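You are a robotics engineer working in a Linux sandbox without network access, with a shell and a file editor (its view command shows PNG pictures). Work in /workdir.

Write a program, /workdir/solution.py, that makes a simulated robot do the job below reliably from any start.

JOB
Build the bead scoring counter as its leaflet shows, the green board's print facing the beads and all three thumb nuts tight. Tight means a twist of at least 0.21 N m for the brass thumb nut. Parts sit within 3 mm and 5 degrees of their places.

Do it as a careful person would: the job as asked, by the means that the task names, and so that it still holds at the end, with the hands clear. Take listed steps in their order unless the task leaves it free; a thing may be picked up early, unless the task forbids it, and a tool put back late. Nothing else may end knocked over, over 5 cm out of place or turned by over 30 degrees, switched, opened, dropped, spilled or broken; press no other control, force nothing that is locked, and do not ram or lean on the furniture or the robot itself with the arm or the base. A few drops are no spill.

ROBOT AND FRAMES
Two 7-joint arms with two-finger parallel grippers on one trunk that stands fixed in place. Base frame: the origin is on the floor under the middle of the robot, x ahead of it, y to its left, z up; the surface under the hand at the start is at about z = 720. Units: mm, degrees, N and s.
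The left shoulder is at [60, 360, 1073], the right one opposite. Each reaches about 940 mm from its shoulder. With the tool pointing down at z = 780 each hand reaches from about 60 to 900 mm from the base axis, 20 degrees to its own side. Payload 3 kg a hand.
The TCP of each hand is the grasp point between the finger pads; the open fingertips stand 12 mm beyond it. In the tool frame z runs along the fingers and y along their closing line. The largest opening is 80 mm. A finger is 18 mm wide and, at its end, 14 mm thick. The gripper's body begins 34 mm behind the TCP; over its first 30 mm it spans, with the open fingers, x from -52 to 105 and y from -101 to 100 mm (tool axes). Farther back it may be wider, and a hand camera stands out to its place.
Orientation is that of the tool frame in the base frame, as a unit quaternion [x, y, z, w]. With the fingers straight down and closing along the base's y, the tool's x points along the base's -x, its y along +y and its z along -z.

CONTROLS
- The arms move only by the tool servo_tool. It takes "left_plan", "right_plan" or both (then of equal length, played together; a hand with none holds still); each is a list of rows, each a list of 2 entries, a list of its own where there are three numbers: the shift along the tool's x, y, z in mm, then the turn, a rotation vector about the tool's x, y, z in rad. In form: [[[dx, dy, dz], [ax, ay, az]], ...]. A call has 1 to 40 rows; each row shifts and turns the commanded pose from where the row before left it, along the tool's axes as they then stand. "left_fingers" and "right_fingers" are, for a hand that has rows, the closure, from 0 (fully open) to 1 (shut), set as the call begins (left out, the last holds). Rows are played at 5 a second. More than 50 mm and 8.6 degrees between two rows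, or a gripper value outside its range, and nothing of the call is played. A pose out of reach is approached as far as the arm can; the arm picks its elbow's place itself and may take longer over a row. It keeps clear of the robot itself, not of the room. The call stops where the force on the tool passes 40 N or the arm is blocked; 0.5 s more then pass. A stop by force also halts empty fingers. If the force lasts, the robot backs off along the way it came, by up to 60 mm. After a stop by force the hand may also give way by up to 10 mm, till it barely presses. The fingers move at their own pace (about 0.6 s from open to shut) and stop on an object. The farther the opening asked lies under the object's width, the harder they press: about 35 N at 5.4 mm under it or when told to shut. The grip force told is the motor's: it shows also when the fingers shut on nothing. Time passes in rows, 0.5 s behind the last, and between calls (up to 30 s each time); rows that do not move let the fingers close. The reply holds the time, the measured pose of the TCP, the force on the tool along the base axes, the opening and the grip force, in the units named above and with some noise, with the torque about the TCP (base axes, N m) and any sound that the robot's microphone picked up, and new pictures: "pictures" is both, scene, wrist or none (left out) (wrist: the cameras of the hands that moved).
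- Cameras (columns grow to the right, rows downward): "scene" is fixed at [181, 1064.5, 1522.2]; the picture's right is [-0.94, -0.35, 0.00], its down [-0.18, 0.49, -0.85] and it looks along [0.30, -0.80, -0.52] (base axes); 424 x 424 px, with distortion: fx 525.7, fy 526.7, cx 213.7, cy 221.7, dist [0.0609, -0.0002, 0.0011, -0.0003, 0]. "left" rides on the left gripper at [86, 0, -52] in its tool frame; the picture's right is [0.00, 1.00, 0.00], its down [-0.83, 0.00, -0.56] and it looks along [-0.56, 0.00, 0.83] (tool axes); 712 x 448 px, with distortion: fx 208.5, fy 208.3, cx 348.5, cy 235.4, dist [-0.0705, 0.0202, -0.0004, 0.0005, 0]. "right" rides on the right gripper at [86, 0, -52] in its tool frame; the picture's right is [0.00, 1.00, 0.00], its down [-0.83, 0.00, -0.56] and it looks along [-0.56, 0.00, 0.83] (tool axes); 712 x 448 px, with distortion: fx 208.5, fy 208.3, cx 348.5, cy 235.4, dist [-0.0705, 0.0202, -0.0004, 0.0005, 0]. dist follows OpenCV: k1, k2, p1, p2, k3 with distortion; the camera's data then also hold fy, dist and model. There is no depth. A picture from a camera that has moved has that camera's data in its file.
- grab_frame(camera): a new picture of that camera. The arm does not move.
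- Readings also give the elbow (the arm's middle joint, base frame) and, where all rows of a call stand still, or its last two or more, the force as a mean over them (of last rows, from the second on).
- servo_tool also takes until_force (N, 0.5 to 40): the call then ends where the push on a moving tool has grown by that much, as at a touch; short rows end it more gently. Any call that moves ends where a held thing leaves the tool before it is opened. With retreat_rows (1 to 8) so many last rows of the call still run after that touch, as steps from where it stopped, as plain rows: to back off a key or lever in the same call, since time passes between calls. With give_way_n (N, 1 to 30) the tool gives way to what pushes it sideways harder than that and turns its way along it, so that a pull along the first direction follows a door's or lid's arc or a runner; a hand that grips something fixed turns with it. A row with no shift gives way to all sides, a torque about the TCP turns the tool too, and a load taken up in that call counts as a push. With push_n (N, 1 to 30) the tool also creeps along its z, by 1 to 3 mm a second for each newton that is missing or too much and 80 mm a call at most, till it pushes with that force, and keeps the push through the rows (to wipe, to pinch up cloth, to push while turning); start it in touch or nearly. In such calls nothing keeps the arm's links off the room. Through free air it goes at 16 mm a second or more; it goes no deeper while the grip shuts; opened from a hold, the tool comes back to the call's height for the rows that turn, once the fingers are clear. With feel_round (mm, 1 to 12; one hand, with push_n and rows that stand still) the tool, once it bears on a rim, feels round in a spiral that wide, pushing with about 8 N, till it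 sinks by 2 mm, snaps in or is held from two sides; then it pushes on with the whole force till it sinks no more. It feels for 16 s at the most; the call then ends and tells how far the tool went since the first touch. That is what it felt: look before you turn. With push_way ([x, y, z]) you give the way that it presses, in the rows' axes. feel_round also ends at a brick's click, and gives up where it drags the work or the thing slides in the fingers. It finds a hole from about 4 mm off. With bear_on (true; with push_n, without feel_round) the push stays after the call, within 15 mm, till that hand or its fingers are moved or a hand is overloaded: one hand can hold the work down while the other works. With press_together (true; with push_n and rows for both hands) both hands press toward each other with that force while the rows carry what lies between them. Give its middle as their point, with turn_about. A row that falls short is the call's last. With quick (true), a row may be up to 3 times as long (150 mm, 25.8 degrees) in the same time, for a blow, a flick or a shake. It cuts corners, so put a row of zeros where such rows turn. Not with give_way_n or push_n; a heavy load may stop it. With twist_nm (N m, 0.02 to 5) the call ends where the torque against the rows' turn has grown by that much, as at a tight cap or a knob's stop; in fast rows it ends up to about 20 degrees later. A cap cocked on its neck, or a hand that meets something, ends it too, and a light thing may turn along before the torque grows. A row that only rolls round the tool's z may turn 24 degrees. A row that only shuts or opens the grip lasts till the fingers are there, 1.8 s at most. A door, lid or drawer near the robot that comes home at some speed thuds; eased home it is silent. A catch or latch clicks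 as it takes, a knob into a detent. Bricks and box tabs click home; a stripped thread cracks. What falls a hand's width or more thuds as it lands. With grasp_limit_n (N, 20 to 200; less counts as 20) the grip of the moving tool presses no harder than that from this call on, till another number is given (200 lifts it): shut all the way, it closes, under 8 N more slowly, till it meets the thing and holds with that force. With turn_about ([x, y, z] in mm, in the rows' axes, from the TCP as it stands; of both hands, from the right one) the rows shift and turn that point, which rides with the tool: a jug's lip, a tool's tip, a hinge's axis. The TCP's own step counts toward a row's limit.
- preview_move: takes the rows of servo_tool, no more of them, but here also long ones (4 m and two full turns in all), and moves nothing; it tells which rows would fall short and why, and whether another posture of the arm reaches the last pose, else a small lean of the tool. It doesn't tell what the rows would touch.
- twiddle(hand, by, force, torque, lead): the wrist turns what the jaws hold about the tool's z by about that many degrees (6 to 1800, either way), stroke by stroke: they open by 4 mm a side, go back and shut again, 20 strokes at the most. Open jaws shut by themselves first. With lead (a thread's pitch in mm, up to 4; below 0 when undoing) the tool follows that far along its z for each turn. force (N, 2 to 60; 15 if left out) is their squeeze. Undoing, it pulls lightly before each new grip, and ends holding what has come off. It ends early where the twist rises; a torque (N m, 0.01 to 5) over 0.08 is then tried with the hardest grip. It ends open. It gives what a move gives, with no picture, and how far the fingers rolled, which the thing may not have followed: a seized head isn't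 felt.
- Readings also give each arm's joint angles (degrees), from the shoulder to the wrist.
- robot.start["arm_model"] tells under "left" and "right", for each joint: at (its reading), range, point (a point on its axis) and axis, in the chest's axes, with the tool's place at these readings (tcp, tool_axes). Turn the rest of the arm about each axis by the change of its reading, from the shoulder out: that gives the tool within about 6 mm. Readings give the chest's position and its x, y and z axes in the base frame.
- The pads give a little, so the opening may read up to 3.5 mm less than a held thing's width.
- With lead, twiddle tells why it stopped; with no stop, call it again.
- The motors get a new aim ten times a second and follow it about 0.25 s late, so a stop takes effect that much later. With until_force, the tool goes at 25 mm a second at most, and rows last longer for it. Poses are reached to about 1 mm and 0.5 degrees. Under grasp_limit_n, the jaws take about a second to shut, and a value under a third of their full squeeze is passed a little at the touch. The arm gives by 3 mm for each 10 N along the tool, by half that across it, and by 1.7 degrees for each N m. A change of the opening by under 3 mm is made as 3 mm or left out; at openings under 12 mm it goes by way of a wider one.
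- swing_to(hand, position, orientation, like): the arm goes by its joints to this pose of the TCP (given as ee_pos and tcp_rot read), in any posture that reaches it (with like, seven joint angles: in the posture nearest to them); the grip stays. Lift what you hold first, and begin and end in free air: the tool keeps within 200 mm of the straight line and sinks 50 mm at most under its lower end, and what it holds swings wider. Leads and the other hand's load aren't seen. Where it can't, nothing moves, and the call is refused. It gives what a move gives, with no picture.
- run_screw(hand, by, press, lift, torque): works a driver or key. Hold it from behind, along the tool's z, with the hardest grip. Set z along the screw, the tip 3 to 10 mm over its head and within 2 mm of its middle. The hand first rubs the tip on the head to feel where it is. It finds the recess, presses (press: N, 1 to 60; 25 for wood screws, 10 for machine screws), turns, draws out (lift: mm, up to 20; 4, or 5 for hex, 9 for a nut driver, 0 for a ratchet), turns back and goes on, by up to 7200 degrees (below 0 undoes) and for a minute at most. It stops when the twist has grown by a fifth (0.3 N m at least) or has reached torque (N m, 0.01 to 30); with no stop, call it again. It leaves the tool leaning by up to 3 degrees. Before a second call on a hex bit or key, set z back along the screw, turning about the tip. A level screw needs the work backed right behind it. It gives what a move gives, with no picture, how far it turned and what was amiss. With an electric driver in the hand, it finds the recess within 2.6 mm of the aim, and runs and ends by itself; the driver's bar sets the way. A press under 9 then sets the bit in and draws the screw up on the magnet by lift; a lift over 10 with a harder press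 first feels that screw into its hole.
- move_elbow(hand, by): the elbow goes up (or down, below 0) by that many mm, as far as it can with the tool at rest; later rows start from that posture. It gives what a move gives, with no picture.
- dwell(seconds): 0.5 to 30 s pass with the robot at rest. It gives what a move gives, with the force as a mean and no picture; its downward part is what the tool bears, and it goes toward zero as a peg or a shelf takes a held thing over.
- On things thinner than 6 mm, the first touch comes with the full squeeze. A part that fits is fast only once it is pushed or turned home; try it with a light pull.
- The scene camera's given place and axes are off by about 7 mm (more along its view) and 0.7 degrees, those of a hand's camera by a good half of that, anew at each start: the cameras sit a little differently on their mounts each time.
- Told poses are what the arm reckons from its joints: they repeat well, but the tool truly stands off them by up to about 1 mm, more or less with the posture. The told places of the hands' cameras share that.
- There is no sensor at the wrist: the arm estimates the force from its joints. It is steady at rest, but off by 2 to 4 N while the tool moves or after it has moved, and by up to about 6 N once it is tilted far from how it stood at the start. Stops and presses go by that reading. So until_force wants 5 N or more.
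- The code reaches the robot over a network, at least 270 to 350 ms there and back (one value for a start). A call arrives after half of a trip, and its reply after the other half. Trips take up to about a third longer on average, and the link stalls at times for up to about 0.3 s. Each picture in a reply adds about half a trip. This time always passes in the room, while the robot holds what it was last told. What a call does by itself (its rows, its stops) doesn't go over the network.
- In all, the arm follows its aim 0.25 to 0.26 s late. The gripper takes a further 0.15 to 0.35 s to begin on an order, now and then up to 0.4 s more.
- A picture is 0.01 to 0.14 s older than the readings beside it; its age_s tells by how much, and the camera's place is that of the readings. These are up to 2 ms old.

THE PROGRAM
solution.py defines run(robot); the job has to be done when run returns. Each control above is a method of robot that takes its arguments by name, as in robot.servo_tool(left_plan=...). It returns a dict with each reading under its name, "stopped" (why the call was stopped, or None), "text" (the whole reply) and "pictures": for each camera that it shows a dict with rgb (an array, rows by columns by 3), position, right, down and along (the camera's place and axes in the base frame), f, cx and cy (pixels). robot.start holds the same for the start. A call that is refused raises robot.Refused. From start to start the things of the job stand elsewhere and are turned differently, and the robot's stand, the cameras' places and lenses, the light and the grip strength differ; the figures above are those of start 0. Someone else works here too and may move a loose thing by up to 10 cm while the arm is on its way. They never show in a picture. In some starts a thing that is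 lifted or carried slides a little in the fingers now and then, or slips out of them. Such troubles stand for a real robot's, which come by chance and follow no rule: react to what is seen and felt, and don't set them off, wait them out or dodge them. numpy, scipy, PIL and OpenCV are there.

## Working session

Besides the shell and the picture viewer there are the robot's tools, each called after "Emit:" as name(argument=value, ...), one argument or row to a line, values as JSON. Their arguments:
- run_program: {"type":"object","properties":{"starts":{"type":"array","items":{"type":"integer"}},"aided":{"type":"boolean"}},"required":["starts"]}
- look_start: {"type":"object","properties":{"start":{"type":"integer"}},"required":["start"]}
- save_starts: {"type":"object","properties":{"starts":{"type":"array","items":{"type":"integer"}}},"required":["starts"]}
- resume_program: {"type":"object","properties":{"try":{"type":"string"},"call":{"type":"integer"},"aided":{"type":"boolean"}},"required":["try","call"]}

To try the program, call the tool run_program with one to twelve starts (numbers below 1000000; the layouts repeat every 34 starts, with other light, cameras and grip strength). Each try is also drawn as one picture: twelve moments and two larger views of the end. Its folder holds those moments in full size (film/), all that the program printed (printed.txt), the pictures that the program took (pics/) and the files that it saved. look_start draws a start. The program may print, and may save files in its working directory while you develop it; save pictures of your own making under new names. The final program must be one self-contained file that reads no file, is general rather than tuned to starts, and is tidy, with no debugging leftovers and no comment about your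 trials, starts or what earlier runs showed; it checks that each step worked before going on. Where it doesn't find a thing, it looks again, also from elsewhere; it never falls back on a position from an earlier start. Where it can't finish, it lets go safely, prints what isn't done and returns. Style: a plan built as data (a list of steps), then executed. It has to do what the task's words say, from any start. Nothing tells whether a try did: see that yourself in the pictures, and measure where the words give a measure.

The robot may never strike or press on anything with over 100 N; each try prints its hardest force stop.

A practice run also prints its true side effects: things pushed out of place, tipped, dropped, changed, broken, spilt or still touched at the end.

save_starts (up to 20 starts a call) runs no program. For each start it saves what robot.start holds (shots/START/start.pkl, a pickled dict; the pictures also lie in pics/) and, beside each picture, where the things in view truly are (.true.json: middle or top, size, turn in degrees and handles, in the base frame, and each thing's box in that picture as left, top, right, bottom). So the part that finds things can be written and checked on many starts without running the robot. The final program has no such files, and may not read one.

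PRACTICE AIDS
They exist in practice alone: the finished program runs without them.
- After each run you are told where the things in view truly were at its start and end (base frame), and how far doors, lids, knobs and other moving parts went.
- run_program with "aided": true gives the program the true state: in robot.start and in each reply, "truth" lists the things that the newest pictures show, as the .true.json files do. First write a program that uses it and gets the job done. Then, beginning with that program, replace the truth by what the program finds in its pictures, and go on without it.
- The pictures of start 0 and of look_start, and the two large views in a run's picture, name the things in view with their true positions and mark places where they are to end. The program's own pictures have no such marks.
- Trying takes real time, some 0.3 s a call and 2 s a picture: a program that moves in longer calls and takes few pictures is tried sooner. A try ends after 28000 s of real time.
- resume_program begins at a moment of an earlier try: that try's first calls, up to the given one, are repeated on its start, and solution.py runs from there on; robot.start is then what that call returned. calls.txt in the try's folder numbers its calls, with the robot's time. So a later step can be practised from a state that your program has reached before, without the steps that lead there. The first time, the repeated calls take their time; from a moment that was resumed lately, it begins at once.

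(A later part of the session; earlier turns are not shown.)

```bash
cd /workdir && cat src/a_camera.py src/b_shapes.py
```

```text
import contextlib
import copy
import functools
import itertools
from dataclasses import dataclass

import cv2
import numpy as np
from scipy import ndimage
from scipy.optimize import least_squares
from scipy.spatial import ConvexHull, KDTree
from scipy.spatial.transform import Rotation

TABLE = 720.0
AREA = (220, 1010, -600, 460)         # the part of the table that is searched: x0, x1, y0, y1


def turn(axis, degrees):
    return Rotation.from_rotvec(np.radians(degrees) * np.asarray(axis, float)).as_matrix()


def unit(v):
    return v / np.linalg.norm(v, axis=-1, keepdims=True)


def tool_pose(reply, hand):
    return (np.array(reply[hand + "_ee_pos"], float),
            Rotation.from_quat(reply[hand + "_tcp_rot"]).as_matrix())


def table_tone(rgb):
    """Lightness, redness and yellowness of each pixel, relative to the bare wooden table near it."""
    r, g, b = np.log(rgb + 8).transpose(2, 0, 1)
    tone = np.dstack([(r + g) / 2, r - g, g - b])
    wood = (r > 4.2) & (r - g > 0.1) & (r - g < 0.5) & (g - b > 0.15) & (g - b < 0.8)
    usual = np.median(tone[120:][wood[120:]], 0) if wood[120:].any() else np.median(tone, (0, 1))
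    near = usual
    for slack in ([0.7, 0.1, 0.2], [0.4, 0.06, 0.12]):
        bare = (np.abs(tone - near) < slack).all(2).astype(np.float32)
        small = cv2.resize(np.dstack([(tone - usual) * bare[..., None], bare]), None, fx=0.125, fy=0.125,
                           interpolation=cv2.INTER_AREA)
        small = cv2.resize(cv2.GaussianBlur(small, None, 3), tone.shape[1::-1])
        near = usual + small[..., :3] / (small[..., 3:] + 0.02)
    return (tone - near).astype(np.float32)


class View:
    """A picture of a hand camera, with the pose of the camera and of the tool."""

    def __init__(self, reply, hand, mount=np.zeros(6)):
        data = reply["pictures"][hand]
        self.hand = hand
        self.rgb = np.asarray(data["rgb"], np.float32)
        self.tone = table_tone(self.rgb)
        self.tcp, self.tool = tool_pose(reply, hand)
        self.gap = reply[hand + "_finger_gap"]
        self.focal = np.array([data["f"], data.get("fy", data["f"])])
        self.centre = np.array([data["cx"], data["cy"]])
        self.dist = np.array(data.get("dist", np.zeros(5)), float)
        self.told = (np.array(data["position"], float),
                     np.array([data["right"], data["down"], data["along"]], float).T)
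        self.remount(mount)
        self.open = np.zeros(self.rgb.shape[:2], np.uint8)
        self.open[2:-2, 2:-2] = 1
        half = self.gap / 2
        pad = corners([-9.5, half, -6.5], [9.5, half + 15, 9.5])
        link = np.r_[corners([-10, half + 7, -6], [10, half + 16, -6]),
                     corners([-14, half + 18, -34], [14, half + 48, -34])]
        palm = corners([-25, -160, -60], [25, 160, -26])
        self.cover([self.tcp + part @ self.tool.T for part in (pad, link, pad * [1, -1, 1], link * [1, -1, 1], palm)])

    def remount(self, mount):
        """Corrects the told camera pose by a shift (mm) and a turn (degrees) in its own axes."""
        place, axes = self.told
        self.place = place + axes @ mount[:3]
        self.axes = axes @ turn(mount[3:], 1)

    def cover(self, bodies):
        self.open = self.open.copy()
        for body in bodies:
            if ((body - self.place) @ self.axes[:, 2]).max() > 1:
                cv2.fillPoly(self.open, [np.round(self.project(silhouette(self, body)[:, 0])).astype(np.int32)], 0)

    def past(self, bodies):
        """This view without what the convex bodies cover."""
        other = copy.copy(self)
        other.cover(bodies)
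        return other

    def shows(self, pixels):
        """Which pixels lie in the picture and are not covered."""
        return self.sample(pixels, self.open, cv2.INTER_NEAREST) > 0

    def project(self, points):
        q = (np.asarray(points) - self.place) @ self.axes
        depth = np.maximum(q[..., 2], 1e-3)
        x, y = np.clip(q[..., 0] / depth, -4, 4), np.clip(q[..., 1] / depth, -4, 4)
        k1, k2, p1, p2, k3 = self.dist
        r = x * x + y * y
        g = 1 + r * (k1 + r * (k2 + r * k3))
        return self.centre + self.focal * np.stack([x * g + 2 * p1 * x * y + p2 * (r + 2 * x * x),
                                                    y * g + 2 * p2 * x * y + p1 * (r + 2 * y * y)], -1)

    def ray(self, pixels):
        pixels = np.asarray(pixels, float)
        matrix = np.eye(3)
        matrix[[0, 1], [0, 1]], matrix[:2, 2] = self.focal, self.centre
        flat = cv2.undistortPointsIter(pixels.reshape(-1, 1, 2), matrix, self.dist, None, None,
                                       (3, 50, 1e-9)).reshape(-1, 2)
        return unit(np.c_[flat, np.ones(len(flat))] @ self.axes.T).reshape(pixels.shape[:-1] + (3,))

    def on_level(self, pixels, z):
        d = self.ray(pixels)
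        return self.place + d * ((z - self.place[2]) / d[..., 2])[..., None]

    def sample(self, pixels, image=None, how=cv2.INTER_LINEAR):
        pixels = np.asarray(pixels, np.float32)
        grid = pixels if pixels.ndim == 3 else pixels.reshape(-1, 1, 2)
        image = self.rgb if image is None else image
        return cv2.remap(image, grid, None, how).reshape(pixels.shape[:-1] + image.shape[2:])


def corners(low, high):
    return np.array(list(itertools.product(*zip(low, high))), float)


def circle(radius, z=0.0, count=36):
    angle = np.linspace(0, 2 * np.pi, count + 1)
    return np.c_[radius * np.cos(angle), radius * np.sin(angle), np.full(count + 1, float(z))]


def chain(points):
    return np.stack([points[:-1], points[1:]], 1)


def silhouette(view, points, step=4.0):
    """The outline of the convex body that the points span, in pieces of about step pixels."""
    q = (points - view.place) @ view.axes
    flat = (q[:, :2] / np.maximum(q[:, 2:], 1)).astype(np.float32)
    order = cv2.convexHull(flat, returnPoints=False).ravel()
    order = np.r_[order, order[0]]
    run = np.r_[0, np.cumsum(np.linalg.norm(np.diff(flat[order], axis=0), axis=1))]
    at = np.linspace(0, run[-1], int(np.clip(run[-1] * view.focal[0] / step, 16, 200)))
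    return chain(np.stack([np.interp(at, run, column) for column in points[order].T], 1))


def level_grid(area, z, step):
    x, y = np.meshgrid(np.arange(area[0], area[1], step), np.arange(area[2], area[3], step), indexing="ij")
    return np.stack([x, y, np.full(x.shape, float(z))], -1)


def match_features(views):
    """Pairs of rays (in camera axes) that show the same spot of the table in two views."""
    sift, grid, found = cv2.SIFT_create(1500, contrastThreshold=0.012), level_grid(AREA, TABLE + 5, 1.25), []
    for view in views:
        grey = view.sample(view.project(grid), view.rgb.mean(2), cv2.INTER_CUBIC)
        keys, codes = sift.detectAndCompute(np.clip(grey, 0, 255).astype(np.uint8), None)
        spots = grid[0, 0] + 1.25 * np.array([(k.pt[1], k.pt[0], 0) for k in keys])
        found.append((spots, unit(spots - view.place) @ view.axes, codes))
    pairs = []
    for i, j in itertools.combinations(range(len(views)), 2):
        if np.linalg.norm(views[i].place - views[j].place) < 40:
            continue
        for best, second in cv2.BFMatcher().knnMatch(found[i][2], found[j][2], k=2):
            a, b = best.queryIdx, best.trainIdx
            if best.distance < 0.75 * second.distance and np.linalg.norm(found[i][0][a] - found[j][0][b]) < 25:
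                pairs.append((i, j, found[i][1][a], found[j][1][b]))
    return [np.array(column) for column in zip(*pairs)]


def strokes(start, end, count):
    """A straight edge cut into short pieces: an array of [piece, end, xyz]."""
    return chain(np.linspace(start, end, count + 1))


def find_edges(view, image, pieces, reach, signed=False):
    """The strongest step along each piece within reach (pixels) of it: pixels, normals and strengths.

    With signed, only a rise from the piece's left to its right counts."""
    ends, middle = view.project(pieces), view.project(pieces.mean(1))
    along = unit(ends[:, 1] - ends[:, 0] + 1e-9)
    normal = along[:, ::-1] * [-1, 1]
    offsets = np.arange(-reach - 1, reach + 1.01, 0.25)
    line = middle[:, None] + offsets[:, None] * normal[:, None]
    profiles = [np.atleast_3d(view.sample(line + k * along[:, None], image)) for k in (-1, 0, 1)]
    across = 4 * ndimage.gaussian_filter1d(sum(profiles) / 3, 2.5, axis=1, order=1, mode="nearest")
    aslant = ndimage.gaussian_filter1d((profiles[2] - profiles[0]) / 2, 2.5, axis=1, mode="nearest")
    step = np.maximum(across.mean(2), 0) if signed else np.linalg.norm(across, axis=2)
    clean = np.maximum(step - 1.3 * np.linalg.norm(aslant, axis=2), 0)
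    rows = np.arange(len(pieces))
    best = 4 + (clean * np.exp(-0.4 * (offsets / reach) ** 2))[:, 4:-4].argmax(1)
    for _ in range(3):
        best = best + np.argmax([step[rows, best + k] for k in (-1, 0, 1)], 0) - 1
    before, peak, after = (step[rows, best + k] for k in (-1, 0, 1))
    shift = offsets[best] + 0.125 * np.clip((after - before) / np.maximum(2 * peak - before - after, 1e-6), -2, 2)
    return middle + shift[:, None] * normal, normal, clean[rows, best]


def pad_edges(view):
    """The outer, lower and far edges of the fingers' dark pads."""
    half = view.gap / 2
    one = np.concatenate([strokes([9, half + 9.15, -4], [9, half + 9.15, 7], 4),
                          strokes([9, half + 7, 8.85], [9, half + 1, 8.85], 3),
                          strokes([-9, half + 1, -5.8], [-9, half + 6, -5.8], 2)])
    return view.tcp + np.concatenate([one, (one * [1, -1, 1])[:, ::-1]]) @ view.tool.T


def calibrate(views):
    """How the camera truly sits on the hand, from spots seen twice and from the finger pads."""
    first, second, rays_a, rays_b = match_features(views)
    view, bright = views[0], np.max([v.rgb for v in views], 0)

    def misfit(mount, pads=None):
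        for v in views:
            v.remount(mount)
        places, axes = np.array([v.place for v in views]), np.array([v.axes for v in views])
        a, b = np.einsum("nij,nj->ni", axes[first], rays_a), np.einsum("nij,nj->ni", axes[second], rays_b)
        base = unit(places[second] - places[first])
        skew = (np.cross(a, b) * base).sum(1) / np.sqrt((np.cross(a, base) ** 2 + np.cross(b, base) ** 2).sum(1))
        terms = [skew * view.focal[0], mount[:3] / 10]
        if pads is not None:
            terms += [((view.project(pad_edges(view).mean(1)) - pads[0]) * pads[1]).sum(1)] * 8
        return np.concatenate(terms)

    mount = least_squares(misfit, np.zeros(6), loss="cauchy", f_scale=0.3).x
    for reach in (5, 2):
        misfit(mount)
        pads = find_edges(view, bright, pad_edges(view), reach, True)
        mount = least_squares(misfit, mount, args=(pads,), loss="soft_l1" if reach > 2 else "cauchy", f_scale=0.3).x
    misfit(mount)
    return mount


class Shape:
    """A part as a camera sees it: convex bodies, further edges, and the image that shows them best."""

    def __init__(self, bodies, lines=(), image=lambda view: view.rgb):
        self.bodies, self.lines, self.image = bodies, list(lines), image

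    def edges(self, view, place, axes):
        """The part's visible edges in its own frame."""
        outlines = [(silhouette(view, place + body @ axes.T) - place) @ axes for body in self.bodies]
        pieces = np.concatenate(self.lines + outlines)
        return pieces[view.shows(view.project(place + pieces.mean(1) @ axes.T))]


def fit(views, shape, place, axes, slack, reaches=(4, 2, 1.2)):
    """Moves a shape till its edges lie on those in the views.

    slack tells how far it may shift along and turn about its own axes (mm, degrees).
    Gives the pose and the share of the edges that the pictures bear out."""
    slack = np.maximum(np.asarray(slack, float), 1e-3)
    place, axes, move = np.asarray(place, float), np.asarray(axes, float), np.zeros(6)
    images = [shape.image(view) for view in views]

    def pose(move):
        return place + axes @ move[:3], axes @ turn(move[3:], 1)

    def misfit(move):
        p, r = pose(move)
        return np.concatenate([((view.project(p + points @ r.T) - pixels) * normals).sum(1)
                               for view, points, pixels, normals, _ in seen])

    for reach in (*reaches, None):
        p, r = pose(move)
        seen = []
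        for view, image in zip(views, images):
            pieces = shape.edges(view, p, r)
            if len(pieces) > 5:
                seen.append((view, pieces.mean(1), *find_edges(view, image, p + pieces @ r.T, reach or 3)))
        if not seen:
            return p, r, 0.0
        trust = np.clip(np.concatenate([entry[-1] for entry in seen]) / 4, 0, 1) ** 2
        start, error = move, misfit(move)
        if reach is None:
            return p, r, float(np.mean((np.abs(error) < 0.8) * trust))
        slope = np.stack([(misfit(move + 0.05 * d) - error) / 0.05 for d in np.eye(6)], 1)
        for width in np.geomspace(reach, max(reach / 4, 0.5), 8):
            weight = trust / (1 + ((error + slope @ (move - start)) / width) ** 2) ** 2 / (1.5 * width) ** 2
            normal = slope.T @ (weight[:, None] * slope) + np.diag(slack ** -2)
            move = start - np.linalg.solve(normal, slope.T @ (weight * error) + start / slack ** 2)


def best_fit(views, shape, places, axes, slack, reaches=(4, 2, 1.2)):
    return max((fit(views, shape, place, axes, slack, reaches) for place in places), key=lambda result: result[2])


def frame(yaw):
    return turn([0, 0, 1], yaw)


def yaw_of(axes):
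    return np.degrees(np.arctan2(axes[1, 0], axes[0, 0]))


def rectangle(half_x, half_y, z=0.0, x=0.0, step=8):
    ring = np.array([(1, 1), (-1, 1), (-1, -1), (1, -1), (1, 1)]) * [half_x, half_y] + [x, 0]
    return np.concatenate([strokes([*a, z], [*b, z], max(1, int(np.linalg.norm(b - a) / step)))
                           for a, b in zip(ring, ring[1:])])


def greenness(view):
    """0 to 100: how much each pixel looks like the dark green board."""
    light, red, yellow = cv2.GaussianBlur(view.tone, None, 0.7).transpose(2, 0, 1)
    return (100 * np.clip((-red - 0.05) / 0.2, 0, 1) * np.clip((-light - 0.45) / 0.9, 0, 1)
            * np.clip((yellow + 0.7) / 0.3, 0, 1))


# Sizes in mm. The base, the bar and the board have their x across and their y along their length;
# the origin of each is the middle of its top. A nut's origin is the middle of its top, a bead's its centre.
PITCH, BASE_TOP, SHOULDER, TIP, GROOVE = 62.0, TABLE + 20, TABLE + 165, TABLE + 195, 23.3
BEAD_HEIGHT, NUT_HEIGHT, BAR_HEIGHT, BOARD_HEIGHT, BOARD_HALF = 20.0, 14.0, 14.0, 159.0, 80.0
HOLES = np.array([[0, PITCH, 0], [0, 0, 0], [0, -PITCH, 0]])
BEAD = Shape([np.concatenate([circle(11.2 + 6.9 * np.cos(a), side * (1 + 9 * np.sin(a)))
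                              for a in np.linspace(0, np.pi / 2, 6) for side in (1, -1)])],
             [chain(circle(5.0, 8.8, 8))])
NUT = Shape([np.r_[circle(14.8), circle(14.8, -8.8)]], [chain(circle(3.1, 0, 8))])
BAR = Shape([corners([-29, -95, -BAR_HEIGHT], [29, 95, 0])], [chain(circle(3.3, 0, 10)) + hole for hole in HOLES])
JIG = Shape([], [rectangle(43.5, 116, -8)])
FRAME = Shape([], [rectangle(29, 95), rectangle(2.2, 80.2, 0, GROOVE)]
              + [chain(circle(4.5, 0, 10)) + hole - [GROOVE, 0, 0] for hole in HOLES])
BASE = Shape([], JIG.lines + FRAME.lines)
TIPS = Shape([np.r_[circle(2.5, TIP - BASE_TOP), circle(2.5, SHOULDER - BASE_TOP)] + hole for hole in HOLES])
BOARD = Shape([corners([-2, -BOARD_HALF, -BOARD_HEIGHT + 12], [2, BOARD_HALF, 0])])
GREEN_BOARD = Shape(BOARD.bodies, image=greenness)
SLIDE = np.array([8, 8, 0, 0, 0, 0])
SLIDE_AND_TURN = np.array([8, 8, 0, 0, 0, 3])
```

```bash
cd /workdir && cat src/c_find.py src/d_arm.py
```

```text
UNSEEN = np.array([0.6, 0.0, 0.0])     # the tone given to what no view shows: like neither the table nor a part


def mosaic(views, area, z, step=1.0):
    """The level z from above in table tones: the median of what the views show."""
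    grid, layers = level_grid(area, z, step), []
    for view in views:
        pixels = view.project(grid)
        layer = view.sample(pixels, view.tone)
        layer[~view.shows(pixels) | (unit(grid - view.place)[..., 2] > -0.5)] = np.inf
        layers.append(layer)
    layers = np.sort(layers, 0)
    count = np.isfinite(layers).sum(0, keepdims=True)
    middle = sum(np.take_along_axis(layers, np.maximum(k, 0), 0)[0] for k in ((count - 1) // 2, count // 2)) / 2
    return np.where(count[0] > 0, middle, UNSEEN).astype(np.float32), grid


def box(u, v, half_x, half_y):
    return (np.abs(u) <= half_x) & (np.abs(v) <= half_y)


def best_match(grid, size, yaws, *terms):
    """Where a pattern fits best. Each term is a weight, an image and the zone (of u, v) to average it over."""
    step = grid[1, 0, 0] - grid[0, 0, 0]
    x, y = np.mgrid[-int(size / step):int(size / step) + 1, -int(size / step):int(size / step) + 1] * step
    best = (-np.inf, None, None)
    for yaw in yaws:
        u, v = np.einsum("ij,ikl->jkl", frame(yaw)[:2, :2], [x, y])
        score = 0
        for weight, image, zone in terms:
            kernel = zone(u, v).astype(np.float32)
            score = score + weight * cv2.filter2D(image.astype(np.float32), -1, kernel / kernel.sum(),
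                                                  borderType=cv2.BORDER_CONSTANT)
        if score.max() > best[0]:
            best = (score.max(), grid[np.unravel_index(score.argmax(), score.shape)], frame(yaw))
    return best


def brown_in(tones):
    return (tones[..., 1] > 0.1) & (tones[..., 0] < -0.2)


def grey_in(tones):
    return (tones[..., 1] < -0.08) & (tones[..., 2] < -0.12)


def strangeness(tones):
    """0 on bare table, lit or shaded, 1 on anything else."""
    shade = np.clip(-tones[..., :1], 0, 0.7)
    off = tones - np.clip(tones, shade * [-1, 0, 0], shade * [0, 0.15, 0.8])
    return np.clip(np.abs(off / [0.5, 0.12, 0.3]).max(-1) * 1.5 - 0.5, 0, 1)


def table_top(tones):
    """The part of a mosaic that the bare wood encloses."""
    wood = ndimage.binary_opening(strangeness(tones) < 0.3, iterations=3)
    labels, top = ndimage.label(wood)[0], np.zeros(wood.shape, np.uint8)
    if wood.any():
        largest = labels == np.bincount(labels[wood]).argmax()
        cv2.fillPoly(top, [cv2.convexHull(np.argwhere(largest)[:, ::-1].astype(np.int32))], 1)
    return top > 0


def steepest(views, place, count):
    """The views that look down on a place most nearly from above."""
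    showing = [view for view in views if view.shows(view.project(place[None]))[0]]
    return sorted(showing, key=lambda view: unit(place - view.place)[2])[:count]


def find_base(views):
    tones, grid = mosaic(views, AREA, BASE_TOP - 5, 2.0)
    score, place, axes = best_match(grid, 125, range(-44, 45, 4),
                                    (0.5, brown_in(tones), lambda u, v: box(u, v, 27, 92)),
                                    (0.5, grey_in(tones), lambda u, v: box(u, v, 41, 110) & ~box(u, v, 30, 96)))
    if score < 0.7:
        return None
    return fit(views, BASE, np.r_[place[:2], BASE_TOP], axes, SLIDE_AND_TURN)[:2]


def find_bar(views, area=AREA):
    tones, grid = mosaic(views, area, TABLE + BAR_HEIGHT, 2.0)
    brown = brown_in(tones)
    score, place, axes = best_match(grid, 125, range(-90, 90, 4),
                                    (1, brown, lambda u, v: box(u, v, 28, 94)),
                                    (-1, brown | grey_in(tones), lambda u, v: box(u, v, 41, 107) & ~box(u, v, 31, 97)))
    if score < 0.45:
        return None
    place, axes, share = best_fit(steepest(views, place, 5), BAR, [place + k * axes[:, 1] for k in range(-25, 26, 5)],
                                  axes, SLIDE_AND_TURN, (6, 4, 2, 1.2))
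    return (place, axes) if share > 0.55 else None


def find_board(views, area=AREA):
    """The upright board: where all views see green over its height."""
    images, levels = [ndimage.grey_closing(greenness(view), 7) / 100 for view in views], []
    for z in (TABLE + 35, TABLE + 85, TABLE + 140):
        grid, green, count = level_grid(area, z, 3.0), 0, 0
        for view, image in zip(views, images):
            pixels = view.project(grid)
            green, count = green + view.sample(pixels, image) * view.shows(pixels), count + view.shows(pixels)
        levels.append(green / (count + 0.5))
    green, top = np.min(levels, 0), table_top(mosaic(views, area, TABLE, 3.0)[0])
    score, place, axes = best_match(grid, 110, range(-90, 90, 3),
                                    (1, green * ndimage.binary_erosion(top, iterations=10),
                                     lambda u, v: box(u, v, 3, 78)),
                                    (-0.7, green, lambda u, v: box(u, v, 45, 100) & ~box(u, v, 6, 83)))
    if score < 0.25:
        return None
    place, axes, share = fit(views, GREEN_BOARD, np.r_[place[:2], TABLE + BOARD_HEIGHT + 4], axes,
                             [8, 8, 2, 0, 2, 5], (10, 6, 3, 1.5))
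    return (place, axes) if share > 0.3 else None


def find_leaflet(views, base):
    """The middle of the leaflet's lower edge, behind the base."""
    area = (base[0][0] + 80, base[0][0] + 340, base[0][1] - 330, base[0][1] + 330)
    tones, grid = mosaic(views, area, TABLE + 2, 2.0)
    paper = grey_in(tones) & (tones[..., 0] > -0.8)
    score, place, axes = best_match(grid, 240, yaw_of(base[1]) + np.arange(-16, 17, 2),
                                    (1, paper, lambda u, v: box(u - 8, v, 8, 210)),
                                    (-1, paper, lambda u, v: box(u, v, 16, 230) & ~box(u - 8, v, 8, 212)))
    return (place, axes) if score > 0.4 else None


def ring_mean(image, inner, outer):
    r = np.hypot(*np.mgrid[-outer:outer + 1, -outer:outer + 1])
    kernel = ((r >= inner) & (r <= outer)).astype(np.float32)
    return cv2.filter2D(image.astype(np.float32), -1, kernel / kernel.sum())


def peaks(score, least, apart):
    return list(zip(*np.nonzero((score > least) & (score == ndimage.maximum_filter(score, 2 * apart + 1)))))


def colour_name(tone):
    light, red, yellow = tone
    if red > 0.45:
        return "red"
    if light < -0.7 and yellow < 0.15:
        return "black"
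    return "white" if red < -0.07 and yellow < -0.05 else "yellow"


def tone_at(views, points):
    """The median tone that the views show at these points."""
    seen = [view.sample(pixels, view.tone)[view.shows(pixels)]
            for view in views for pixels in [view.project(points)]]
    return np.median(np.concatenate(seen), 0) if sum(map(len, seen)) else np.zeros(3)


def judge_round(views, spot):
    """The bead or nut that best explains the views at this spot, as (kind, place, share), or None."""
    best = None
    for shape, z in ((BEAD, BEAD_HEIGHT / 2), (NUT, NUT_HEIGHT)):
        place, _, share = fit(views, shape, np.r_[spot[:2], TABLE + z], np.eye(3), SLIDE, (7, 4, 2, 1.2))
        top = np.r_[place[:2], TABLE + (18 if shape is BEAD else NUT_HEIGHT)]
        face, hole = tone_at(views, top + circle(11)), tone_at(views, top + circle(1.5))
        kind = colour_name(face) if shape is BEAD else "nut"
        pierced = hole[0] < face[0] - 0.2 or kind in ("red", "black") or face[2] > 0.6
        brassy = face[1] < 0.3 and (face[0] > -0.3 or face[2] > 0.2)
        if share > 0.45 and pierced and (shape is BEAD or brassy) and (best is None or share > best[2]):
            best = (kind, place, share)
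    return best


def find_rounds(views, area=AREA):
    """The beads and nuts that lie on the table."""
    tones, grid = mosaic(views, area, TABLE + 16, 1.0)
    strange = strangeness(tones)
    around = ring_mean(strange, 24, 30)
    blobs = cv2.GaussianBlur(ring_mean(strange, 0, 16) - around, None, 4)
    holes = np.where(around < 0.75, ring_mean(tones[..., 0], 6, 10) - ring_mean(tones[..., 0], 0, 3), 0)
    found = []
    for spot in peaks(holes, 0.3, 10) + peaks(blobs, 0.25, 14):
        if not any(np.linalg.norm(place[:2] - grid[spot][:2]) < 22 and share > 0.7 for _, place, share in found):
            found += filter(None, [judge_round(steepest(views, grid[spot], 3), grid[spot])])
    found.sort(key=lambda entry: -entry[2])
    return [entry for k, entry in enumerate(found)
            if all(np.linalg.norm(entry[1][:2] - other[1][:2]) > 22 for other in found[:k])]


def bead_evidence(view, top, colour):
    """How well the edges and the colour bear out that the stack on a rod ends with this bead."""
    rod = level(top, BASE_TOP) + np.r_[circle(5), circle(5, TIP - BASE_TOP)]
    view = view.past([top - [0, 0, BEAD_HEIGHT - 1] + BEAD.bodies[0], rod])
    share = fit([view], BEAD, top, np.eye(3), [0.5, 0.5, 0.3, 0, 0, 0], (1.5,))[2]
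    return share, tone_at([view], top + circle(13, 8))


def shows_blank(view, board):
    """Whether the view shows the side of the board that has no light print along its top."""
    pixels = view.project(block(board, [0, -70, -45], [0, 70, -8], 1.0))
    light = view.sample(pixels, view.tone)[view.shows(pixels), 0]
    return len(light) > 3000 and np.mean(light > np.percentile(light, 25) + 0.5) < 0.02


def sight_hanging_frame(view, expected):
    """The pose of the frame as it hangs from the fingers."""
    drop = np.array([0, 0, SHOULDER - BASE_TOP])
    place, axes, share = fit([view], Shape([], [line - drop for line in FRAME.lines]),
                             expected[0] + expected[1] @ drop, expected[1], [0.4, 0.4, 1.5, 2, 2, 2], (8, 4, 2, 1.2))
    return (place - axes @ drop, axes) if share > 0.4 else expected


SIDE = {"left": 1, "right": -1}


def tool_axes(yaw=0.0, pitch=0.0):
    """The tool pointing down. At yaw 0 its camera is toward the robot; a pitch above 0 lowers the camera."""
    return frame(yaw) @ turn([0, 1, 0], -pitch) @ np.diag([-1.0, 1.0, -1.0])


class Solid:
    """The convex body that some points span."""

    def __init__(self, *points):
        self.points = np.concatenate(points)
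        self.faces = np.unique(ConvexHull(self.points).equations.round(3), axis=0)
        self.low, self.high = self.points.min(0) - 40, self.points.max(0) + 40


def clearance(solids, points):
    """How near the nearest point is to any of the solids, up to 40 mm; below 0 inside."""
    least = 40.0
    for solid in solids:
        near = points[((points > solid.low) & (points < solid.high)).all(1)]
        least = (near @ solid.faces[:, :3].T + solid.faces[:, 3]).max(1).min(initial=least)
    return least


def wheel(radius, y):
    return circle(radius, y, 16)[:, [0, 2, 1]]


# The hand in the tool's axes. The wrist and the forearm from the wrist joint, with y toward the joint's housing.
FINGER_BOXES = corners([-9, 0, -6], [9, 14, 10]), corners([-10, 8, -34], [10, 30, -8])
HAND_SOLIDS = [Solid(corners([-21, -101, -34], [21, 101, -34]), corners([-31, -102, -95], [31, 102, -60])),
               Solid(circle(44, -100, 16), circle(44, -156, 16), corners([-22, -95, -130], [22, -95, -104])),
               Solid(corners([70, -16, -76], [105, 16, -40])), Solid(corners([25, -9, -96], [80, 9, -60])),
               Solid(corners([-52, -21, -68], [-20, 21, -34]))]
WRIST_SOLIDS = [Solid(wheel(46, 46), wheel(46, -25), wheel(32, -45), circle(44, -51, 16) + [88, 0, 0],
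                      circle(40, 76, 16) + [88, 0, 0])]
FOREARM_SOLIDS = [Solid(wheel(53, 46), wheel(50, 95), wheel(32, 128), corners([-30, 62, 140], [30, 105, 140])),
                  Solid(corners([-30, 62, 100], [30, 105, 100]), circle(55, 205, 16), circle(62, 330, 16),
                        circle(45, 165, 16) + [0, 20, 0])]


class Arm:
    """An arm's joints, for telling which poses it reaches and what room it needs there."""

    def __init__(self, start, hand):
        model = start["arm_model"][hand]
        chest, axes = np.array(start["chest position"]), np.array(start["chest axes"])
        self.at, self.range = np.array(model["at"]), np.array(model["range"])
        self.points, self.axes = chest + np.array(model["point"]) @ axes, unit(np.array(model["axis"]) @ axes)
        self.tcp, self.tool = tool_pose(start, hand)
        self.side = SIDE[hand]

    def forward(self, angles):
        """For many sets of joint angles: the joints' points and axes, the TCP and the tool's axes."""
        spin, shift = np.tile(np.eye(3), (len(angles), 1, 1)), np.zeros((len(angles), 3))
        points, axes = [], []
        for point, axis, angle in zip(self.points, self.axes, (angles - self.at).T):
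            points.append(spin @ point + shift)
            axes.append(spin @ axis)
            spin = spin @ turn(np.outer(angle, axis), 1)
            shift = points[-1] - spin @ point
        return np.stack(points, 1), np.stack(axes, 1), spin @ self.tcp + shift, spin @ self.tool

    def solve(self, places, tools, swivel=0.0):
        """Joint angles with the elbow up for many tool poses, and the degrees left to the nearest joint stop."""
        angles = np.tile(self.at, (len(places), 1))
        for step in range(24):
            points, axes, tcp, tool = self.forward(angles)
            if step == 0:
                angles[:, 6] += np.degrees(np.arctan2((np.cross(tool[..., 1], tools[..., 1]) * axes[:, 6]).sum(1),
                                                      (tool[..., 1] * tools[..., 1]).sum(1)))
                continue
            error = np.c_[(places - tcp) / 300, Rotation.from_matrix(tools @ tool.transpose(0, 2, 1)).as_rotvec(),
                          np.radians(swivel - angles[:, 2]) * 0.1]
            rates = np.concatenate([np.cross(axes, tcp[:, None] - points) / 300, axes,
                                    np.broadcast_to(0.1 * np.eye(7)[:, 2:3], (len(places), 7, 1))], 2)
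            change = np.linalg.solve(rates @ rates.transpose(0, 2, 1) + 0.002 * np.eye(7), rates @ error[..., None])
            angles += np.clip(np.degrees(change[..., 0]), -12, 12)
            angles[:, :6] = np.clip(angles[:, :6], *self.range[:6].T)
        middle = self.range[6].mean()
        angles[:, 6] = (angles[:, 6] - middle + 180) % 360 - 180 + middle
        spare = np.minimum(angles - self.range[:, 0], self.range[:, 1] - angles)
        spare[:, 3] = np.minimum(spare[:, 3], angles[:, 3] - 27)       # at about 27 degrees the arm is stretched
        spare[:, 6] -= 10
        return angles, np.where(np.linalg.norm(error[:, :6], axis=1) < 0.01, spare.min(1), -1)

    def links(self, angles):
        """The poses of the forearm and of the wrist, for each set of joint angles."""
        points, axes, tcp, tool = self.forward(angles)
        wrist, side, up = points[:, 4], -self.side * axes[:, 5], -tool[..., 2]
        back = axes[:, 4] * np.sign(((points[:, 3] - wrist) * axes[:, 4]).sum(1, keepdims=True))
        out = unit(tcp - wrist - up * ((tcp - wrist) * up).sum(1, keepdims=True))
        return (wrist, np.stack([np.cross(side, back), side, back], 2)), (wrist, np.stack([out, side, up], 2))

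    def room(self, places, tools, gap, obstacles, swivel=0.0):
        """For many tool poses: about how far (mm) each may be missed without a touch or a joint's stop."""
        angles, spare = self.solve(places, tools, swivel)
        forearm, wrist = self.links(angles)
        fingers = [Solid(FINGER_BOXES[k] * [1, side, 1] + [0, side * gap / 2, 0]) for k in (0, 1) for side in (1, -1)]
        lowest = np.min([(tools[:, 2] @ solid.points.T).min(1) for solid in HAND_SOLIDS], 0) + places[:, 2]
        rooms = np.where(spare > 0, np.minimum(2 * spare, 2 * (lowest - TABLE)), -99.0)
        for k in np.flatnonzero(rooms > 0):
            local = (obstacles - places[k]) @ tools[k]
            rooms[k] = min(rooms[k], 2 * clearance(fingers, local) + 4, clearance(HAND_SOLIDS, local),
                           clearance(WRIST_SOLIDS, (obstacles - wrist[0][k]) @ wrist[1][k]),
                           clearance(FOREARM_SOLIDS, (obstacles - forearm[0][k]) @ forearm[1][k]))
        return rooms


def block(pose, low, high, step=9):
    """Points that fill a box in the frame of a part."""
    spans = [np.linspace(a, b, int(np.ceil((b - a) / step)) + 1) for a, b in zip(low, high)]
    return pose[0] + np.stack(np.meshgrid(*spans), -1).reshape(-1, 3) @ pose[1].T
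```

```bash
cd /workdir && cat src/e_world.py src/g_plan.py && cat devfoot.py mkdev.py lg.py dev.py t21.py t22.py; ls runs/018_start5 runs/018_start5/* | head -40; nproc; free -g
```

```text
@dataclass(eq=False)
class Loose:
    """A bead or a nut on the table."""
    kind: str
    place: np.ndarray


def inside(pose, points, half_x, half_y, x=0.0):
    local = (points - pose[0]) @ pose[1]
    return box(local[..., 0] - x, local[..., 1], half_x, half_y)


def level(place, z):
    return np.r_[place[:2], z]


class World:
    """What is known of the table. Poses are (place, axes)."""

    def __init__(self):
        self.base = self.bar = self.board = self.stand = self.leaflet = None
        self.loose, self.clutter, self.bare = [], np.zeros((0, 3)), np.zeros((0, 3))
        self.stacks, self.nuts_on = [0, 0, 0], [False, False, False]
        self.board_in = self.bar_on = self.frame_out = False

    def changed(self, **state):
        """The same table in another state, to plan ahead."""
        other = copy.copy(self)
        vars(other).update(state)
        return other

    def of_kind(self, kind):
        return [item for item in self.loose if item.kind == kind]

    def rod(self, index, z):
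        return level(self.base[0] + self.base[1] @ HOLES[index], z)

    def seated_board(self):
        return self.base[0] + self.base[1] @ [GROOVE, 0, SHOULDER - 1.3 - BASE_TOP], self.base[1]

    def seated_bar(self):
        return self.rod(1, SHOULDER + BAR_HEIGHT), self.base[1]

    def leaning_leaflet(self):
        return self.leaflet[0], self.leaflet[1] @ turn([0, 1, 0], 32)

    def bead_columns(self):
        return [self.rod(k, BASE_TOP) + np.r_[circle(19), circle(19, BEAD_HEIGHT * count + 1)]
                for k, count in enumerate(self.stacks) if count and not self.frame_out]

    def screens(self):
        """Tall things that hide the table behind them."""
        boxes = [(self.seated_board() if self.board_in else self.board, [-3, -82, -160], [3, 82, 3]),
                 (self.bar_on and self.seated_bar(), [-30, -96, -15], [30, 96, 15]),
                 (self.leaflet and self.leaning_leaflet(), [0, -212, 0], [1, 212, 315])]
        return [pose[0] + corners(low, high) @ pose[1].T for pose, low, high in boxes if pose] + self.bead_columns()

    def taken(self, points, margin):
        """Which points lie on the jig, the bar, the board's stand or the leaflet."""
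        zones = [(self.base, 43.5, 116, 0), (None if self.bar_on else self.bar, 29, 95, 0), (self.stand, 22, 92, 0),
                 (self.leaflet, 150, 210, 150)]
        return np.any([inside(pose, points, x + margin, y + margin, middle)
                       for pose, x, y, middle in zones if pose], 0)

    def note_clutter(self, views):
        """Whatever else is large on the table is kept clear of, up to the height of the board."""
        tones, grid = mosaic(views, AREA, TABLE + 15, 4.0)
        top = table_top(tones)
        solid = ndimage.binary_closing(grey_in(tones) & top & ~self.taken(grid, 12), np.ones((9, 9)))
        solid = ndimage.binary_opening(solid, np.ones((15, 15)))
        core = ndimage.binary_erosion(solid, iterations=4)
        rim, wall = (grid[mask & ~ndimage.binary_erosion(mask)][::2] for mask in (solid, core))
        self.clutter = np.concatenate([rim] + [wall + [0, 0, z] for z in range(15, 160, 20)])
        self.bare = grid[::5, ::5][ndimage.binary_erosion(top & ~solid, iterations=15)[::5, ::5]]

    def obstacles(self, *but):
        """Points on everything that the arms must keep clear of, but for some parts or rods."""
        parts = [self.clutter, block(self.base, [-43.5, -116, -8], [43.5, 116, -8])]
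        if not self.frame_out:
            parts.append(block(self.base, [-29, -95, 0], [29, 95, 0]))
            for k, count in enumerate(self.stacks):
                parts += [self.rod(k, z) + circle(4 if z < SHOULDER else 2.5, 0, 4)
                          for z in np.arange(TIP, BASE_TOP, -10) if k not in but]
                parts += [self.rod(k, BASE_TOP + 10 * n) + circle(18, 0, 12) for n in range(1, 2 * count + 1)]
        parts += [item.place + circle(15 if item.kind == "nut" else 18, z, 16)
                  for item in self.loose if item not in but for z in (0, -8 if item.kind == "nut" else 8)]
        board = self.seated_board() if self.board_in else self.board
        if board and "board" not in but:
            parts.append(block(board, [0, -80, -150], [0, 80, 0]))
        if self.stand:
            parts.append(block(self.stand, [-22, -92, 0], [22, 92, 0]))
        bar = self.seated_bar() if self.bar_on else self.bar
        if bar and "bar" not in but:
            parts.append(block(bar, [-29, -95, -BAR_HEIGHT], [29, 95, 0], 14))
        if self.leaflet:
            parts.append(block(self.leaning_leaflet(), [-3, -214, 0], [-3, 214, 315], 12))
        return np.concatenate(parts)


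AMPLE, ENOUGH, LEAST = 20.0, 8.0, 3.0        # room round the arm, in mm
PITCHES = (0, -10, 10, -20, -30, 20, -40, -50, -5, 5, -15, 15, -25, -35, -45)
YAWS = np.arange(0, 360, 10)
FACING = np.array([0, 180, 10, -10, 170, 190, 20, -20, 160, 200, 30, -30, 150, 210, 40, -40, 140, 220])


@dataclass
class Carry:
    """A way to move a part: the hand, its poses at both ends, and the least room at either."""
    hand: object = None
    pick: tuple = None
    put: tuple = None
    room: float = -99.0
    worth: float = -99.0


def grasp_height(pitch):
    """The height of the TCP over the table at which the fingertips just clear it."""
    return 2 + 12 * np.cos(np.radians(pitch)) + 9 * abs(np.sin(np.radians(pitch)))


def roomiest(hand, places, tools, gap, obstacles, costs=0.0):
    """Of some poses, the one with the most room less its cost: that pose and its room."""
    places = np.broadcast_to(places, (len(tools), 3))
    rooms = np.minimum(hand.arm.room(places, np.array(tools), gap, obstacles), AMPLE)
    best = np.argmax(rooms - costs)
    return (places[best].copy(), tools[best]), rooms[best]


def at_rod(world, index, kind):
    """The poses in which a hand leaves a bead or a nut on a rod."""
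    obstacles = world.obstacles(index)

    @functools.cache
    def put(hand, pitch):
        if kind == "nut" and pitch:
            return None, -99.0
        if kind == "nut":
            return roomiest(hand, world.rod(index, TIP + 10), [tool_axes(yaw) for yaw in FACING], 40, obstacles,
                            0.2 * np.arange(len(FACING)))
        return roomiest(hand, world.rod(index, SHOULDER - 11 + grasp_height(pitch)),
                        [tool_axes(yaw, pitch) for yaw in FACING], 44, obstacles, 0.2 * np.arange(len(FACING)))
    return put


def at_spot(world, item, spot):
    """The poses in which a hand sets a bead or a nut down on the table."""
    obstacles = world.obstacles(item)

    def put(hand, pitch):
        return roomiest(hand, level(spot, TABLE + grasp_height(pitch)), [tool_axes(yaw, pitch) for yaw in YAWS],
                        GRIPS[item.kind].opening, obstacles, 0.01 * np.abs((YAWS + 180) % 360 - 180))
    return put


def plan_carry(world, item, put, hands):
    """The best way to take a bead or a nut to where put says, with the tool leaning alike at both ends."""
    best, obstacles = Carry(), world.obstacles(item)
    for pitch in PITCHES:
        for rank, hand in enumerate(hands):
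            cost = 0.1 * abs(pitch) + rank
            end, end_room = put(hand, pitch) if AMPLE - cost > best.worth else (None, -99.0)
            if end_room - cost > best.worth:
                swing = np.abs((YAWS - lean_and_yaw(end[1])[1] + 180) % 360 - 180)
                start, room = roomiest(hand, level(item.place, TABLE + grasp_height(pitch)),
                                       [tool_axes(yaw, pitch) for yaw in YAWS], GRIPS[item.kind].opening, obstacles,
                                       0.01 * swing)
                if min(room, end_room) - cost > best.worth:
                    best = Carry(hand, start, end, min(room, end_room), min(room, end_room) - cost)
    return best


def free_spot(world, item, side=0):
    """An open place on the table in front of the jig, near its middle; with side, toward that hand."""
    spots = world.bare[(world.bare[:, 0] < world.base[0][0] - 100) & (world.bare[:, 0] > 380)]
    apart = KDTree(world.obstacles(item)[:, :2]).query(spots[:, :2])[0]
    return spots[np.argmax(np.minimum(apart, 55) - 0.08 * np.linalg.norm(spots[:, :2] - [480, 100 * side], axis=1))]


def best_carry(world, items, put, hands):
    """Of parts of one kind, the one that is best taken to where put says: the way and the part."""
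    best = Carry(), items[0]
    for item in items:
        if best[0].worth < AMPLE:
            best = max(best, (plan_carry(world, item, put, hands), item), key=lambda entry: entry[0].worth)
    return best


def plan_shift(world, item, hands):
    """The best way to take a bead or a nut to an open place."""
    side = hands[0].arm.side if len(hands) == 1 else 0
    return plan_carry(world, item, at_spot(world, item, free_spot(world, item, side)), hands)


def best_shift(world, items, teams):
    """The part that one of the teams of hands can best take to an open place: the way and the part.

    Where that is a close thing because of a neighbour, it is the neighbour."""
    def best(world, items):
        return max(((plan_shift(world, item, hands), item) for item in items for hands in teams),
                   key=lambda entry: entry[0].worth)

    carry, item = best(world, items)
    for other in world.loose if carry.room < ENOUGH else ():
        if other not in items and np.linalg.norm(other.place - item.place) < 75:
            without = world.changed(loose=[rest for rest in world.loose if rest is not other])
            first = best(world, [other])
            if min(first[0].room, best(without, [item])[0].room) > max(LEAST, carry.room + 2):
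                return first
    return carry, item


def plan_bar(world, hands):
    """The best way to take the bar by its middle and put it on the rods."""
    best, obstacles = Carry(), world.obstacles("bar")
    for (rank, hand), pitch in itertools.product(enumerate(hands), (0, -10, 10, -20, -30)):
        start, room = roomiest(hand, level(world.bar[0], TABLE + grasp_height(pitch)),
                               [world.bar[1] @ tool_axes(yaw, pitch) for yaw in (90, -90)], GRIPS["bar"].opening, obstacles)
        end, end_room = roomiest(hand, world.rod(1, SHOULDER + grasp_height(pitch)),
                                 [world.base[1] @ tool_axes(yaw, pitch) for yaw in (90, -90)], 70,
                                 world.obstacles("bar", "board", 1))
        worth = min(room, end_room) - 0.3 * abs(pitch) - rank
        if worth > best.worth:
            best = Carry(hand, start, end, min(room, end_room), worth)
    return best


# ---- development only ----
import pickle, sys, time, base64, traceback
np.set_printoptions(precision=2, suppress=True, linewidth=200)
class Spy:
    def __init__(s, robot):
        s.r, s.start, s.Refused, s.log, s.n, s.t = robot, robot.start, robot.Refused, [], 0, 0
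    def __getattr__(s, name):
        def call(**k):
            r = getattr(s.r, name)(**k); s.n += 1; s.t = r.get('time_s', s.t)
            f, st = sys._getframe(1), []
            while f and f.f_code.co_name not in ('run', 'attempt'): st.append(f.f_code.co_name); f = f.f_back
            d = {a: b for a, b in r.items() if a not in ('pictures', 'truth')}
            d['pictures'] = {h: {a: b for a, b in c.items() if a != 'rgb'} for h, c in (r.get('pictures') or {}).items()}
            d['jpg'] = {h: cv2.imencode('.png', np.asarray(c['rgb'])[..., ::-1])[1] for h, c in (r.get('pictures') or {}).items()}
            s.log.append(dict(n=s.n, name=name, stack=st[::-1], args={a: (len(b) if a.endswith('plan') else b) for a, b in k.items()}, reply=d, step=s.step))
            return r
        return call
def dump(job):
    return pickle.dumps(dict(world=dict(vars(job.world), loose=[(i.kind, i.place) for i in job.world.loose]),
        hands={h.name: (h.mount, h.aim, None) for h in job.hands}, order=job.hands[0].name,
        job={k: v for k, v in vars(job).items() if k not in ('world', 'hands', 'left', 'right', 'robot')}))
def load(job, blob):
    d = pickle.loads(blob); vars(job.world).update(d['world']); job.world.loose = [Loose(*i) for i in d['world']['loose']]
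    for h in job.hands: h.mount, h.aim, _ = d['hands'][h.name]
    job.hands.sort(key=lambda h: h.name != d['order']); vars(job).update(d['job'])
RESUME = None
_attempt, _run, _Job = attempt, run, Job
def attempt(job, step):
    spy = job.robot; k = PLAN.index(step)
    if RESUME and k < RESUME[0] or k in SKIP: return True
    if RESUME and k == RESUME[0]: load(job, base64.b64decode(RESUME[1]))
    spy.step = k; spy.states[k] = (spy.n, dump(job))
    return _attempt(job, step)
SKIP = ()
def run(robot):
    spy = Spy(robot); spy.states = {}; spy.step = -1
    if RESUME: spy.start = dict(pickle.loads(base64.b64decode(RESUME[2])), **{k: v for k, v in robot.start.items() if k != 'arm_model' and 'ee_pos' not in k and 'tcp_rot' not in k}); spy.now = robot.start
    try: _run(spy)
    except Exception: traceback.print_exc(file=sys.stdout)
    print('calls', spy.n, 't', spy.t, 'heard', [(e['n'], e['reply']['heard']) for e in spy.log if e['reply'].get('heard') and 'thread_bead' not in e['stack'][:1] or e['reply'].get('heard') and e['stack'][1] != 'release'])
    pickle.dump(dict(log=spy.log, states=spy.states, start={k: v for k, v in spy.start.items() if k not in ('pictures', 'truth')}), open('log.pkl', 'wb'))
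if True:
    _init = Hand.__init__
    def __init(self, robot, name):
        _init(self, robot, name)
        if RESUME: self.reply = robot.now
    Hand.__init__ = __init
import sys,glob,pickle,base64
s=''.join(open(f).read() for f in sorted(glob.glob('src/*.py')));foot=open('devfoot.py').read()
for a in sys.argv[1:]:
    if a.startswith('skip='): foot=foot.replace('SKIP = ()','SKIP = '+a[5:])
    elif a.startswith('add='): foot+=open(a[4:]).read()
    else:
        run,k=a.split(':');d=pickle.load(open(glob.glob(f'runs/{run}*/log.pkl')[0],'rb'));n,blob=d['states'][int(k)]
        foot=foot.replace('RESUME = None','RESUME = '+repr((int(k),base64.b64encode(blob),base64.b64encode(pickle.dumps(d['start'])))));print('resume at call',n)
open('solution.py','w').write(s+foot);compile(s+foot,'solution.py','exec')
from dev import *
import types
class Log:
    def __init__(s, pref):
        s.dir=glob.glob(f'runs/{pref}*')[0] if not glob.glob(f'runs/{pref}') else f'runs/{pref}'
        d=pickle.load(open(s.dir+'/log.pkl','rb')); s.log={e['n']:e for e in d['log']}; s.states=d['states']; s.start=d['start']
    def state(s,k=None):
        d=pickle.loads(s.states[max(s.states) if k is None else k][1]); w=World(); vars(w).update(d['world']); w.loose=[Loose(*i) for i in d['world']['loose']]
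        return w,d
    def mount(s,h): return s.state()[1]['hands'][h][0]
    def reply(s,n):
        r=dict(s.log[n]['reply']); r['pictures']={h:dict(c,rgb=cv2.imdecode(r['jpg'][h],1)[...,::-1].copy()) for h,c in r['pictures'].items()}; return r
    def view(s,n,h=None):
        r=s.reply(n); h=h or next(iter(r['pictures'])); return View(r,h,s.mount(h))
    def pics(s,step=None,fn=None): return [n for n,e in s.log.items() if e['reply']['pictures'] and (step is None or e['step']==step) and (fn is None or fn in e['stack'])]
    def show(s,a,b):
        for n in range(a,b+1):
            if n not in s.log: continue
            e=s.log[n];r=e['reply'];h='left' if 'left_plan' in e['args'] or e['args'].get('hand')=='left' else 'right'
            print(n,round(r['time_s']),'/'.join(x for x in e['stack'] if x not in('play','move'))[-44:],h[0],np.round(r[h+'_ee_pos'],1),'gap',r[h+'_finger_gap'],'F',r[h+'_force'],'T',r[h+'_wrist_torque'],'PIC' if r['pictures'] else '',(r['stopped'] or '')[:50])
def bgr(v): return v.rgb.astype(np.uint8)[...,::-1].copy()
def over(v,shape,pose,col=(0,255,0),im=None):
    im=bgr(v) if im is None else im
    for p in v.project(pose[0]+shape.edges(v,*pose).mean(1)@pose[1].T): cv2.circle(im,tuple(np.round(p).astype(int).tolist()),1,col,-1)
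    return im
import glob
for f in sorted(glob.glob('src/*.py')): exec(compile(open(f).read(),f,'exec'))
from data import *
from mont import mont
import sys,time
np.set_printoptions(precision=2,suppress=True,linewidth=170)
M=pickle.load(open('mounts.pkl','rb'))
def views(s): return [View(r,h,M[s,h]) for h,r in survey(s)]
def tonepic(t): return np.clip(128+t[::-1,::-1]*[80,250,200],0,255).astype(np.uint8)[...,::-1].copy()
def draw(v,uvs,c,half=50,sc=6,txt=''):
    c=np.round(c).astype(int);im=cv2.getRectSubPix(v.rgb.astype(np.uint8),(2*half+1,2*half+1),(float(c[0]),float(c[1])))
    im=cv2.resize((255*(im/255.)**.7).astype(np.uint8)[...,::-1],None,fx=sc,fy=sc,interpolation=cv2.INTER_CUBIC)
    for uv,col in zip(uvs,((0,255,0),(255,0,255),(255,255,0),(0,0,255))):
        for p in uv.reshape(-1,2): cv2.circle(im,tuple(np.round(((p-c+half+.5)*sc-.5)).astype(int).tolist()),1,col,-1)
    im=im[::-1,::-1].copy();cv2.putText(im,txt,(3,14),0,.45,(255,0,0),1);return im
from lg import *
F=pickle.load(open('found.pkl','rb'));L=Log('017_start0')
class Rb: start=L.start
job=Job(Rb);l,r=job.hands
def dense(s):
    h=ConvexHull(s.points);w=np.random.default_rng(0).dirichlet([.6]*3,12);return np.concatenate([s.points,(w@s.points[h.simplices]).reshape(-1,3)])
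DH,DW,DF=[np.concatenate([dense(s) for s in S]) for S in (HAND_SOLIDS,WRIST_SOLIDS,FOREARM_SOLIDS)]
def arm_pts(hand,place,tool):
    a,sp=hand.arm.solve(place[None],tool[None]);fo,wr=hand.arm.links(a)
    return np.concatenate([place+DH@tool.T,wr[0][0]+DW@wr[1][0].T,fo[0][0]+DF@fo[1][0].T]),a[0],sp[0]
v0=L.view(222);v0.remount(np.zeros(6));rel=((v0.place-v0.tcp)@v0.tool,v0.tool.T@v0.axes)
B=[np.array([x,y,740.]) for x,y in ((600,12),(600,-138),(700,12),(700,-138),(650,-60))]
R=[KDTree(np.concatenate([arm_pts(r,b+[23+dx,y,145+z],tool_axes(yaw))[0] for y in (31,-31) for dx,z in ((0,0),(8,25),(0,100)) for yaw in (90,-90)])) for b in B]

for b,T in zip(B,R):
    l.aim=(np.array([430,430,1020.]),tool_axes());l.reply=L.reply(212)
    print(b,[int(min(150,T.query(arm_pts(l,*p)[0][::3],distance_upper_bound=150)[0].min())) for p in l.route(level(b,890)-200*frame(-22)[:,0],tool_axes(-22,26))])
from lg import *
for s in map(int,sys.argv[1:]):
    L=Log(f'018_start{s}')
    for k in range(20,26):
        out=[];prev=None
        for n,e in L.log.items():
            if e['step']!=k: continue
            r=e['reply'];h='left' if 'left_plan' in e['args'] else 'right';st=e['stack'];j=r[h+'_joint angles'][6];T=r[h+'_wrist_torque'][2];g=r[h+'_finger_gap']
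            if 'draw_tight' in st:
                if 'roll' not in st: buf.append(T)
                if len(buf)==3: out.append(f'{np.mean(buf):.2f}'[1:] if np.mean(buf)>=0 else 'n');sd.append(np.std(buf));buf=[];out[-1]+=f'/{g-28:.1f}' if g!=gl else '';gl=g
            elif 'roll' in st and 'twist_nm' in e['args']: out.append(f"\n  {h[0]} {abs(j-prev):.0f}deg {'STOP' if r['stopped'] else ''} T{T} g{g} z{r[h+'_ee_pos'][2]} F{r[h+'_force'][2]}:");buf=[];sd=[];gl=g
            prev=j
        print(s,k,' '.join(out))
print({e['reply']['stopped'][30:] for e in L.log.values() if e['reply']['stopped']},sd)
runs/018_start5/calls.txt
runs/018_start5/film.png
runs/018_start5/printed.txt
runs/018_start5/solution.py

runs/018_start5:
calls.txt
film.png
printed.txt
solution.py
2
               total        used        free      shared  buff/cache   available
Mem:               3           0           3           0           0           3
Swap:              0           0           0
```

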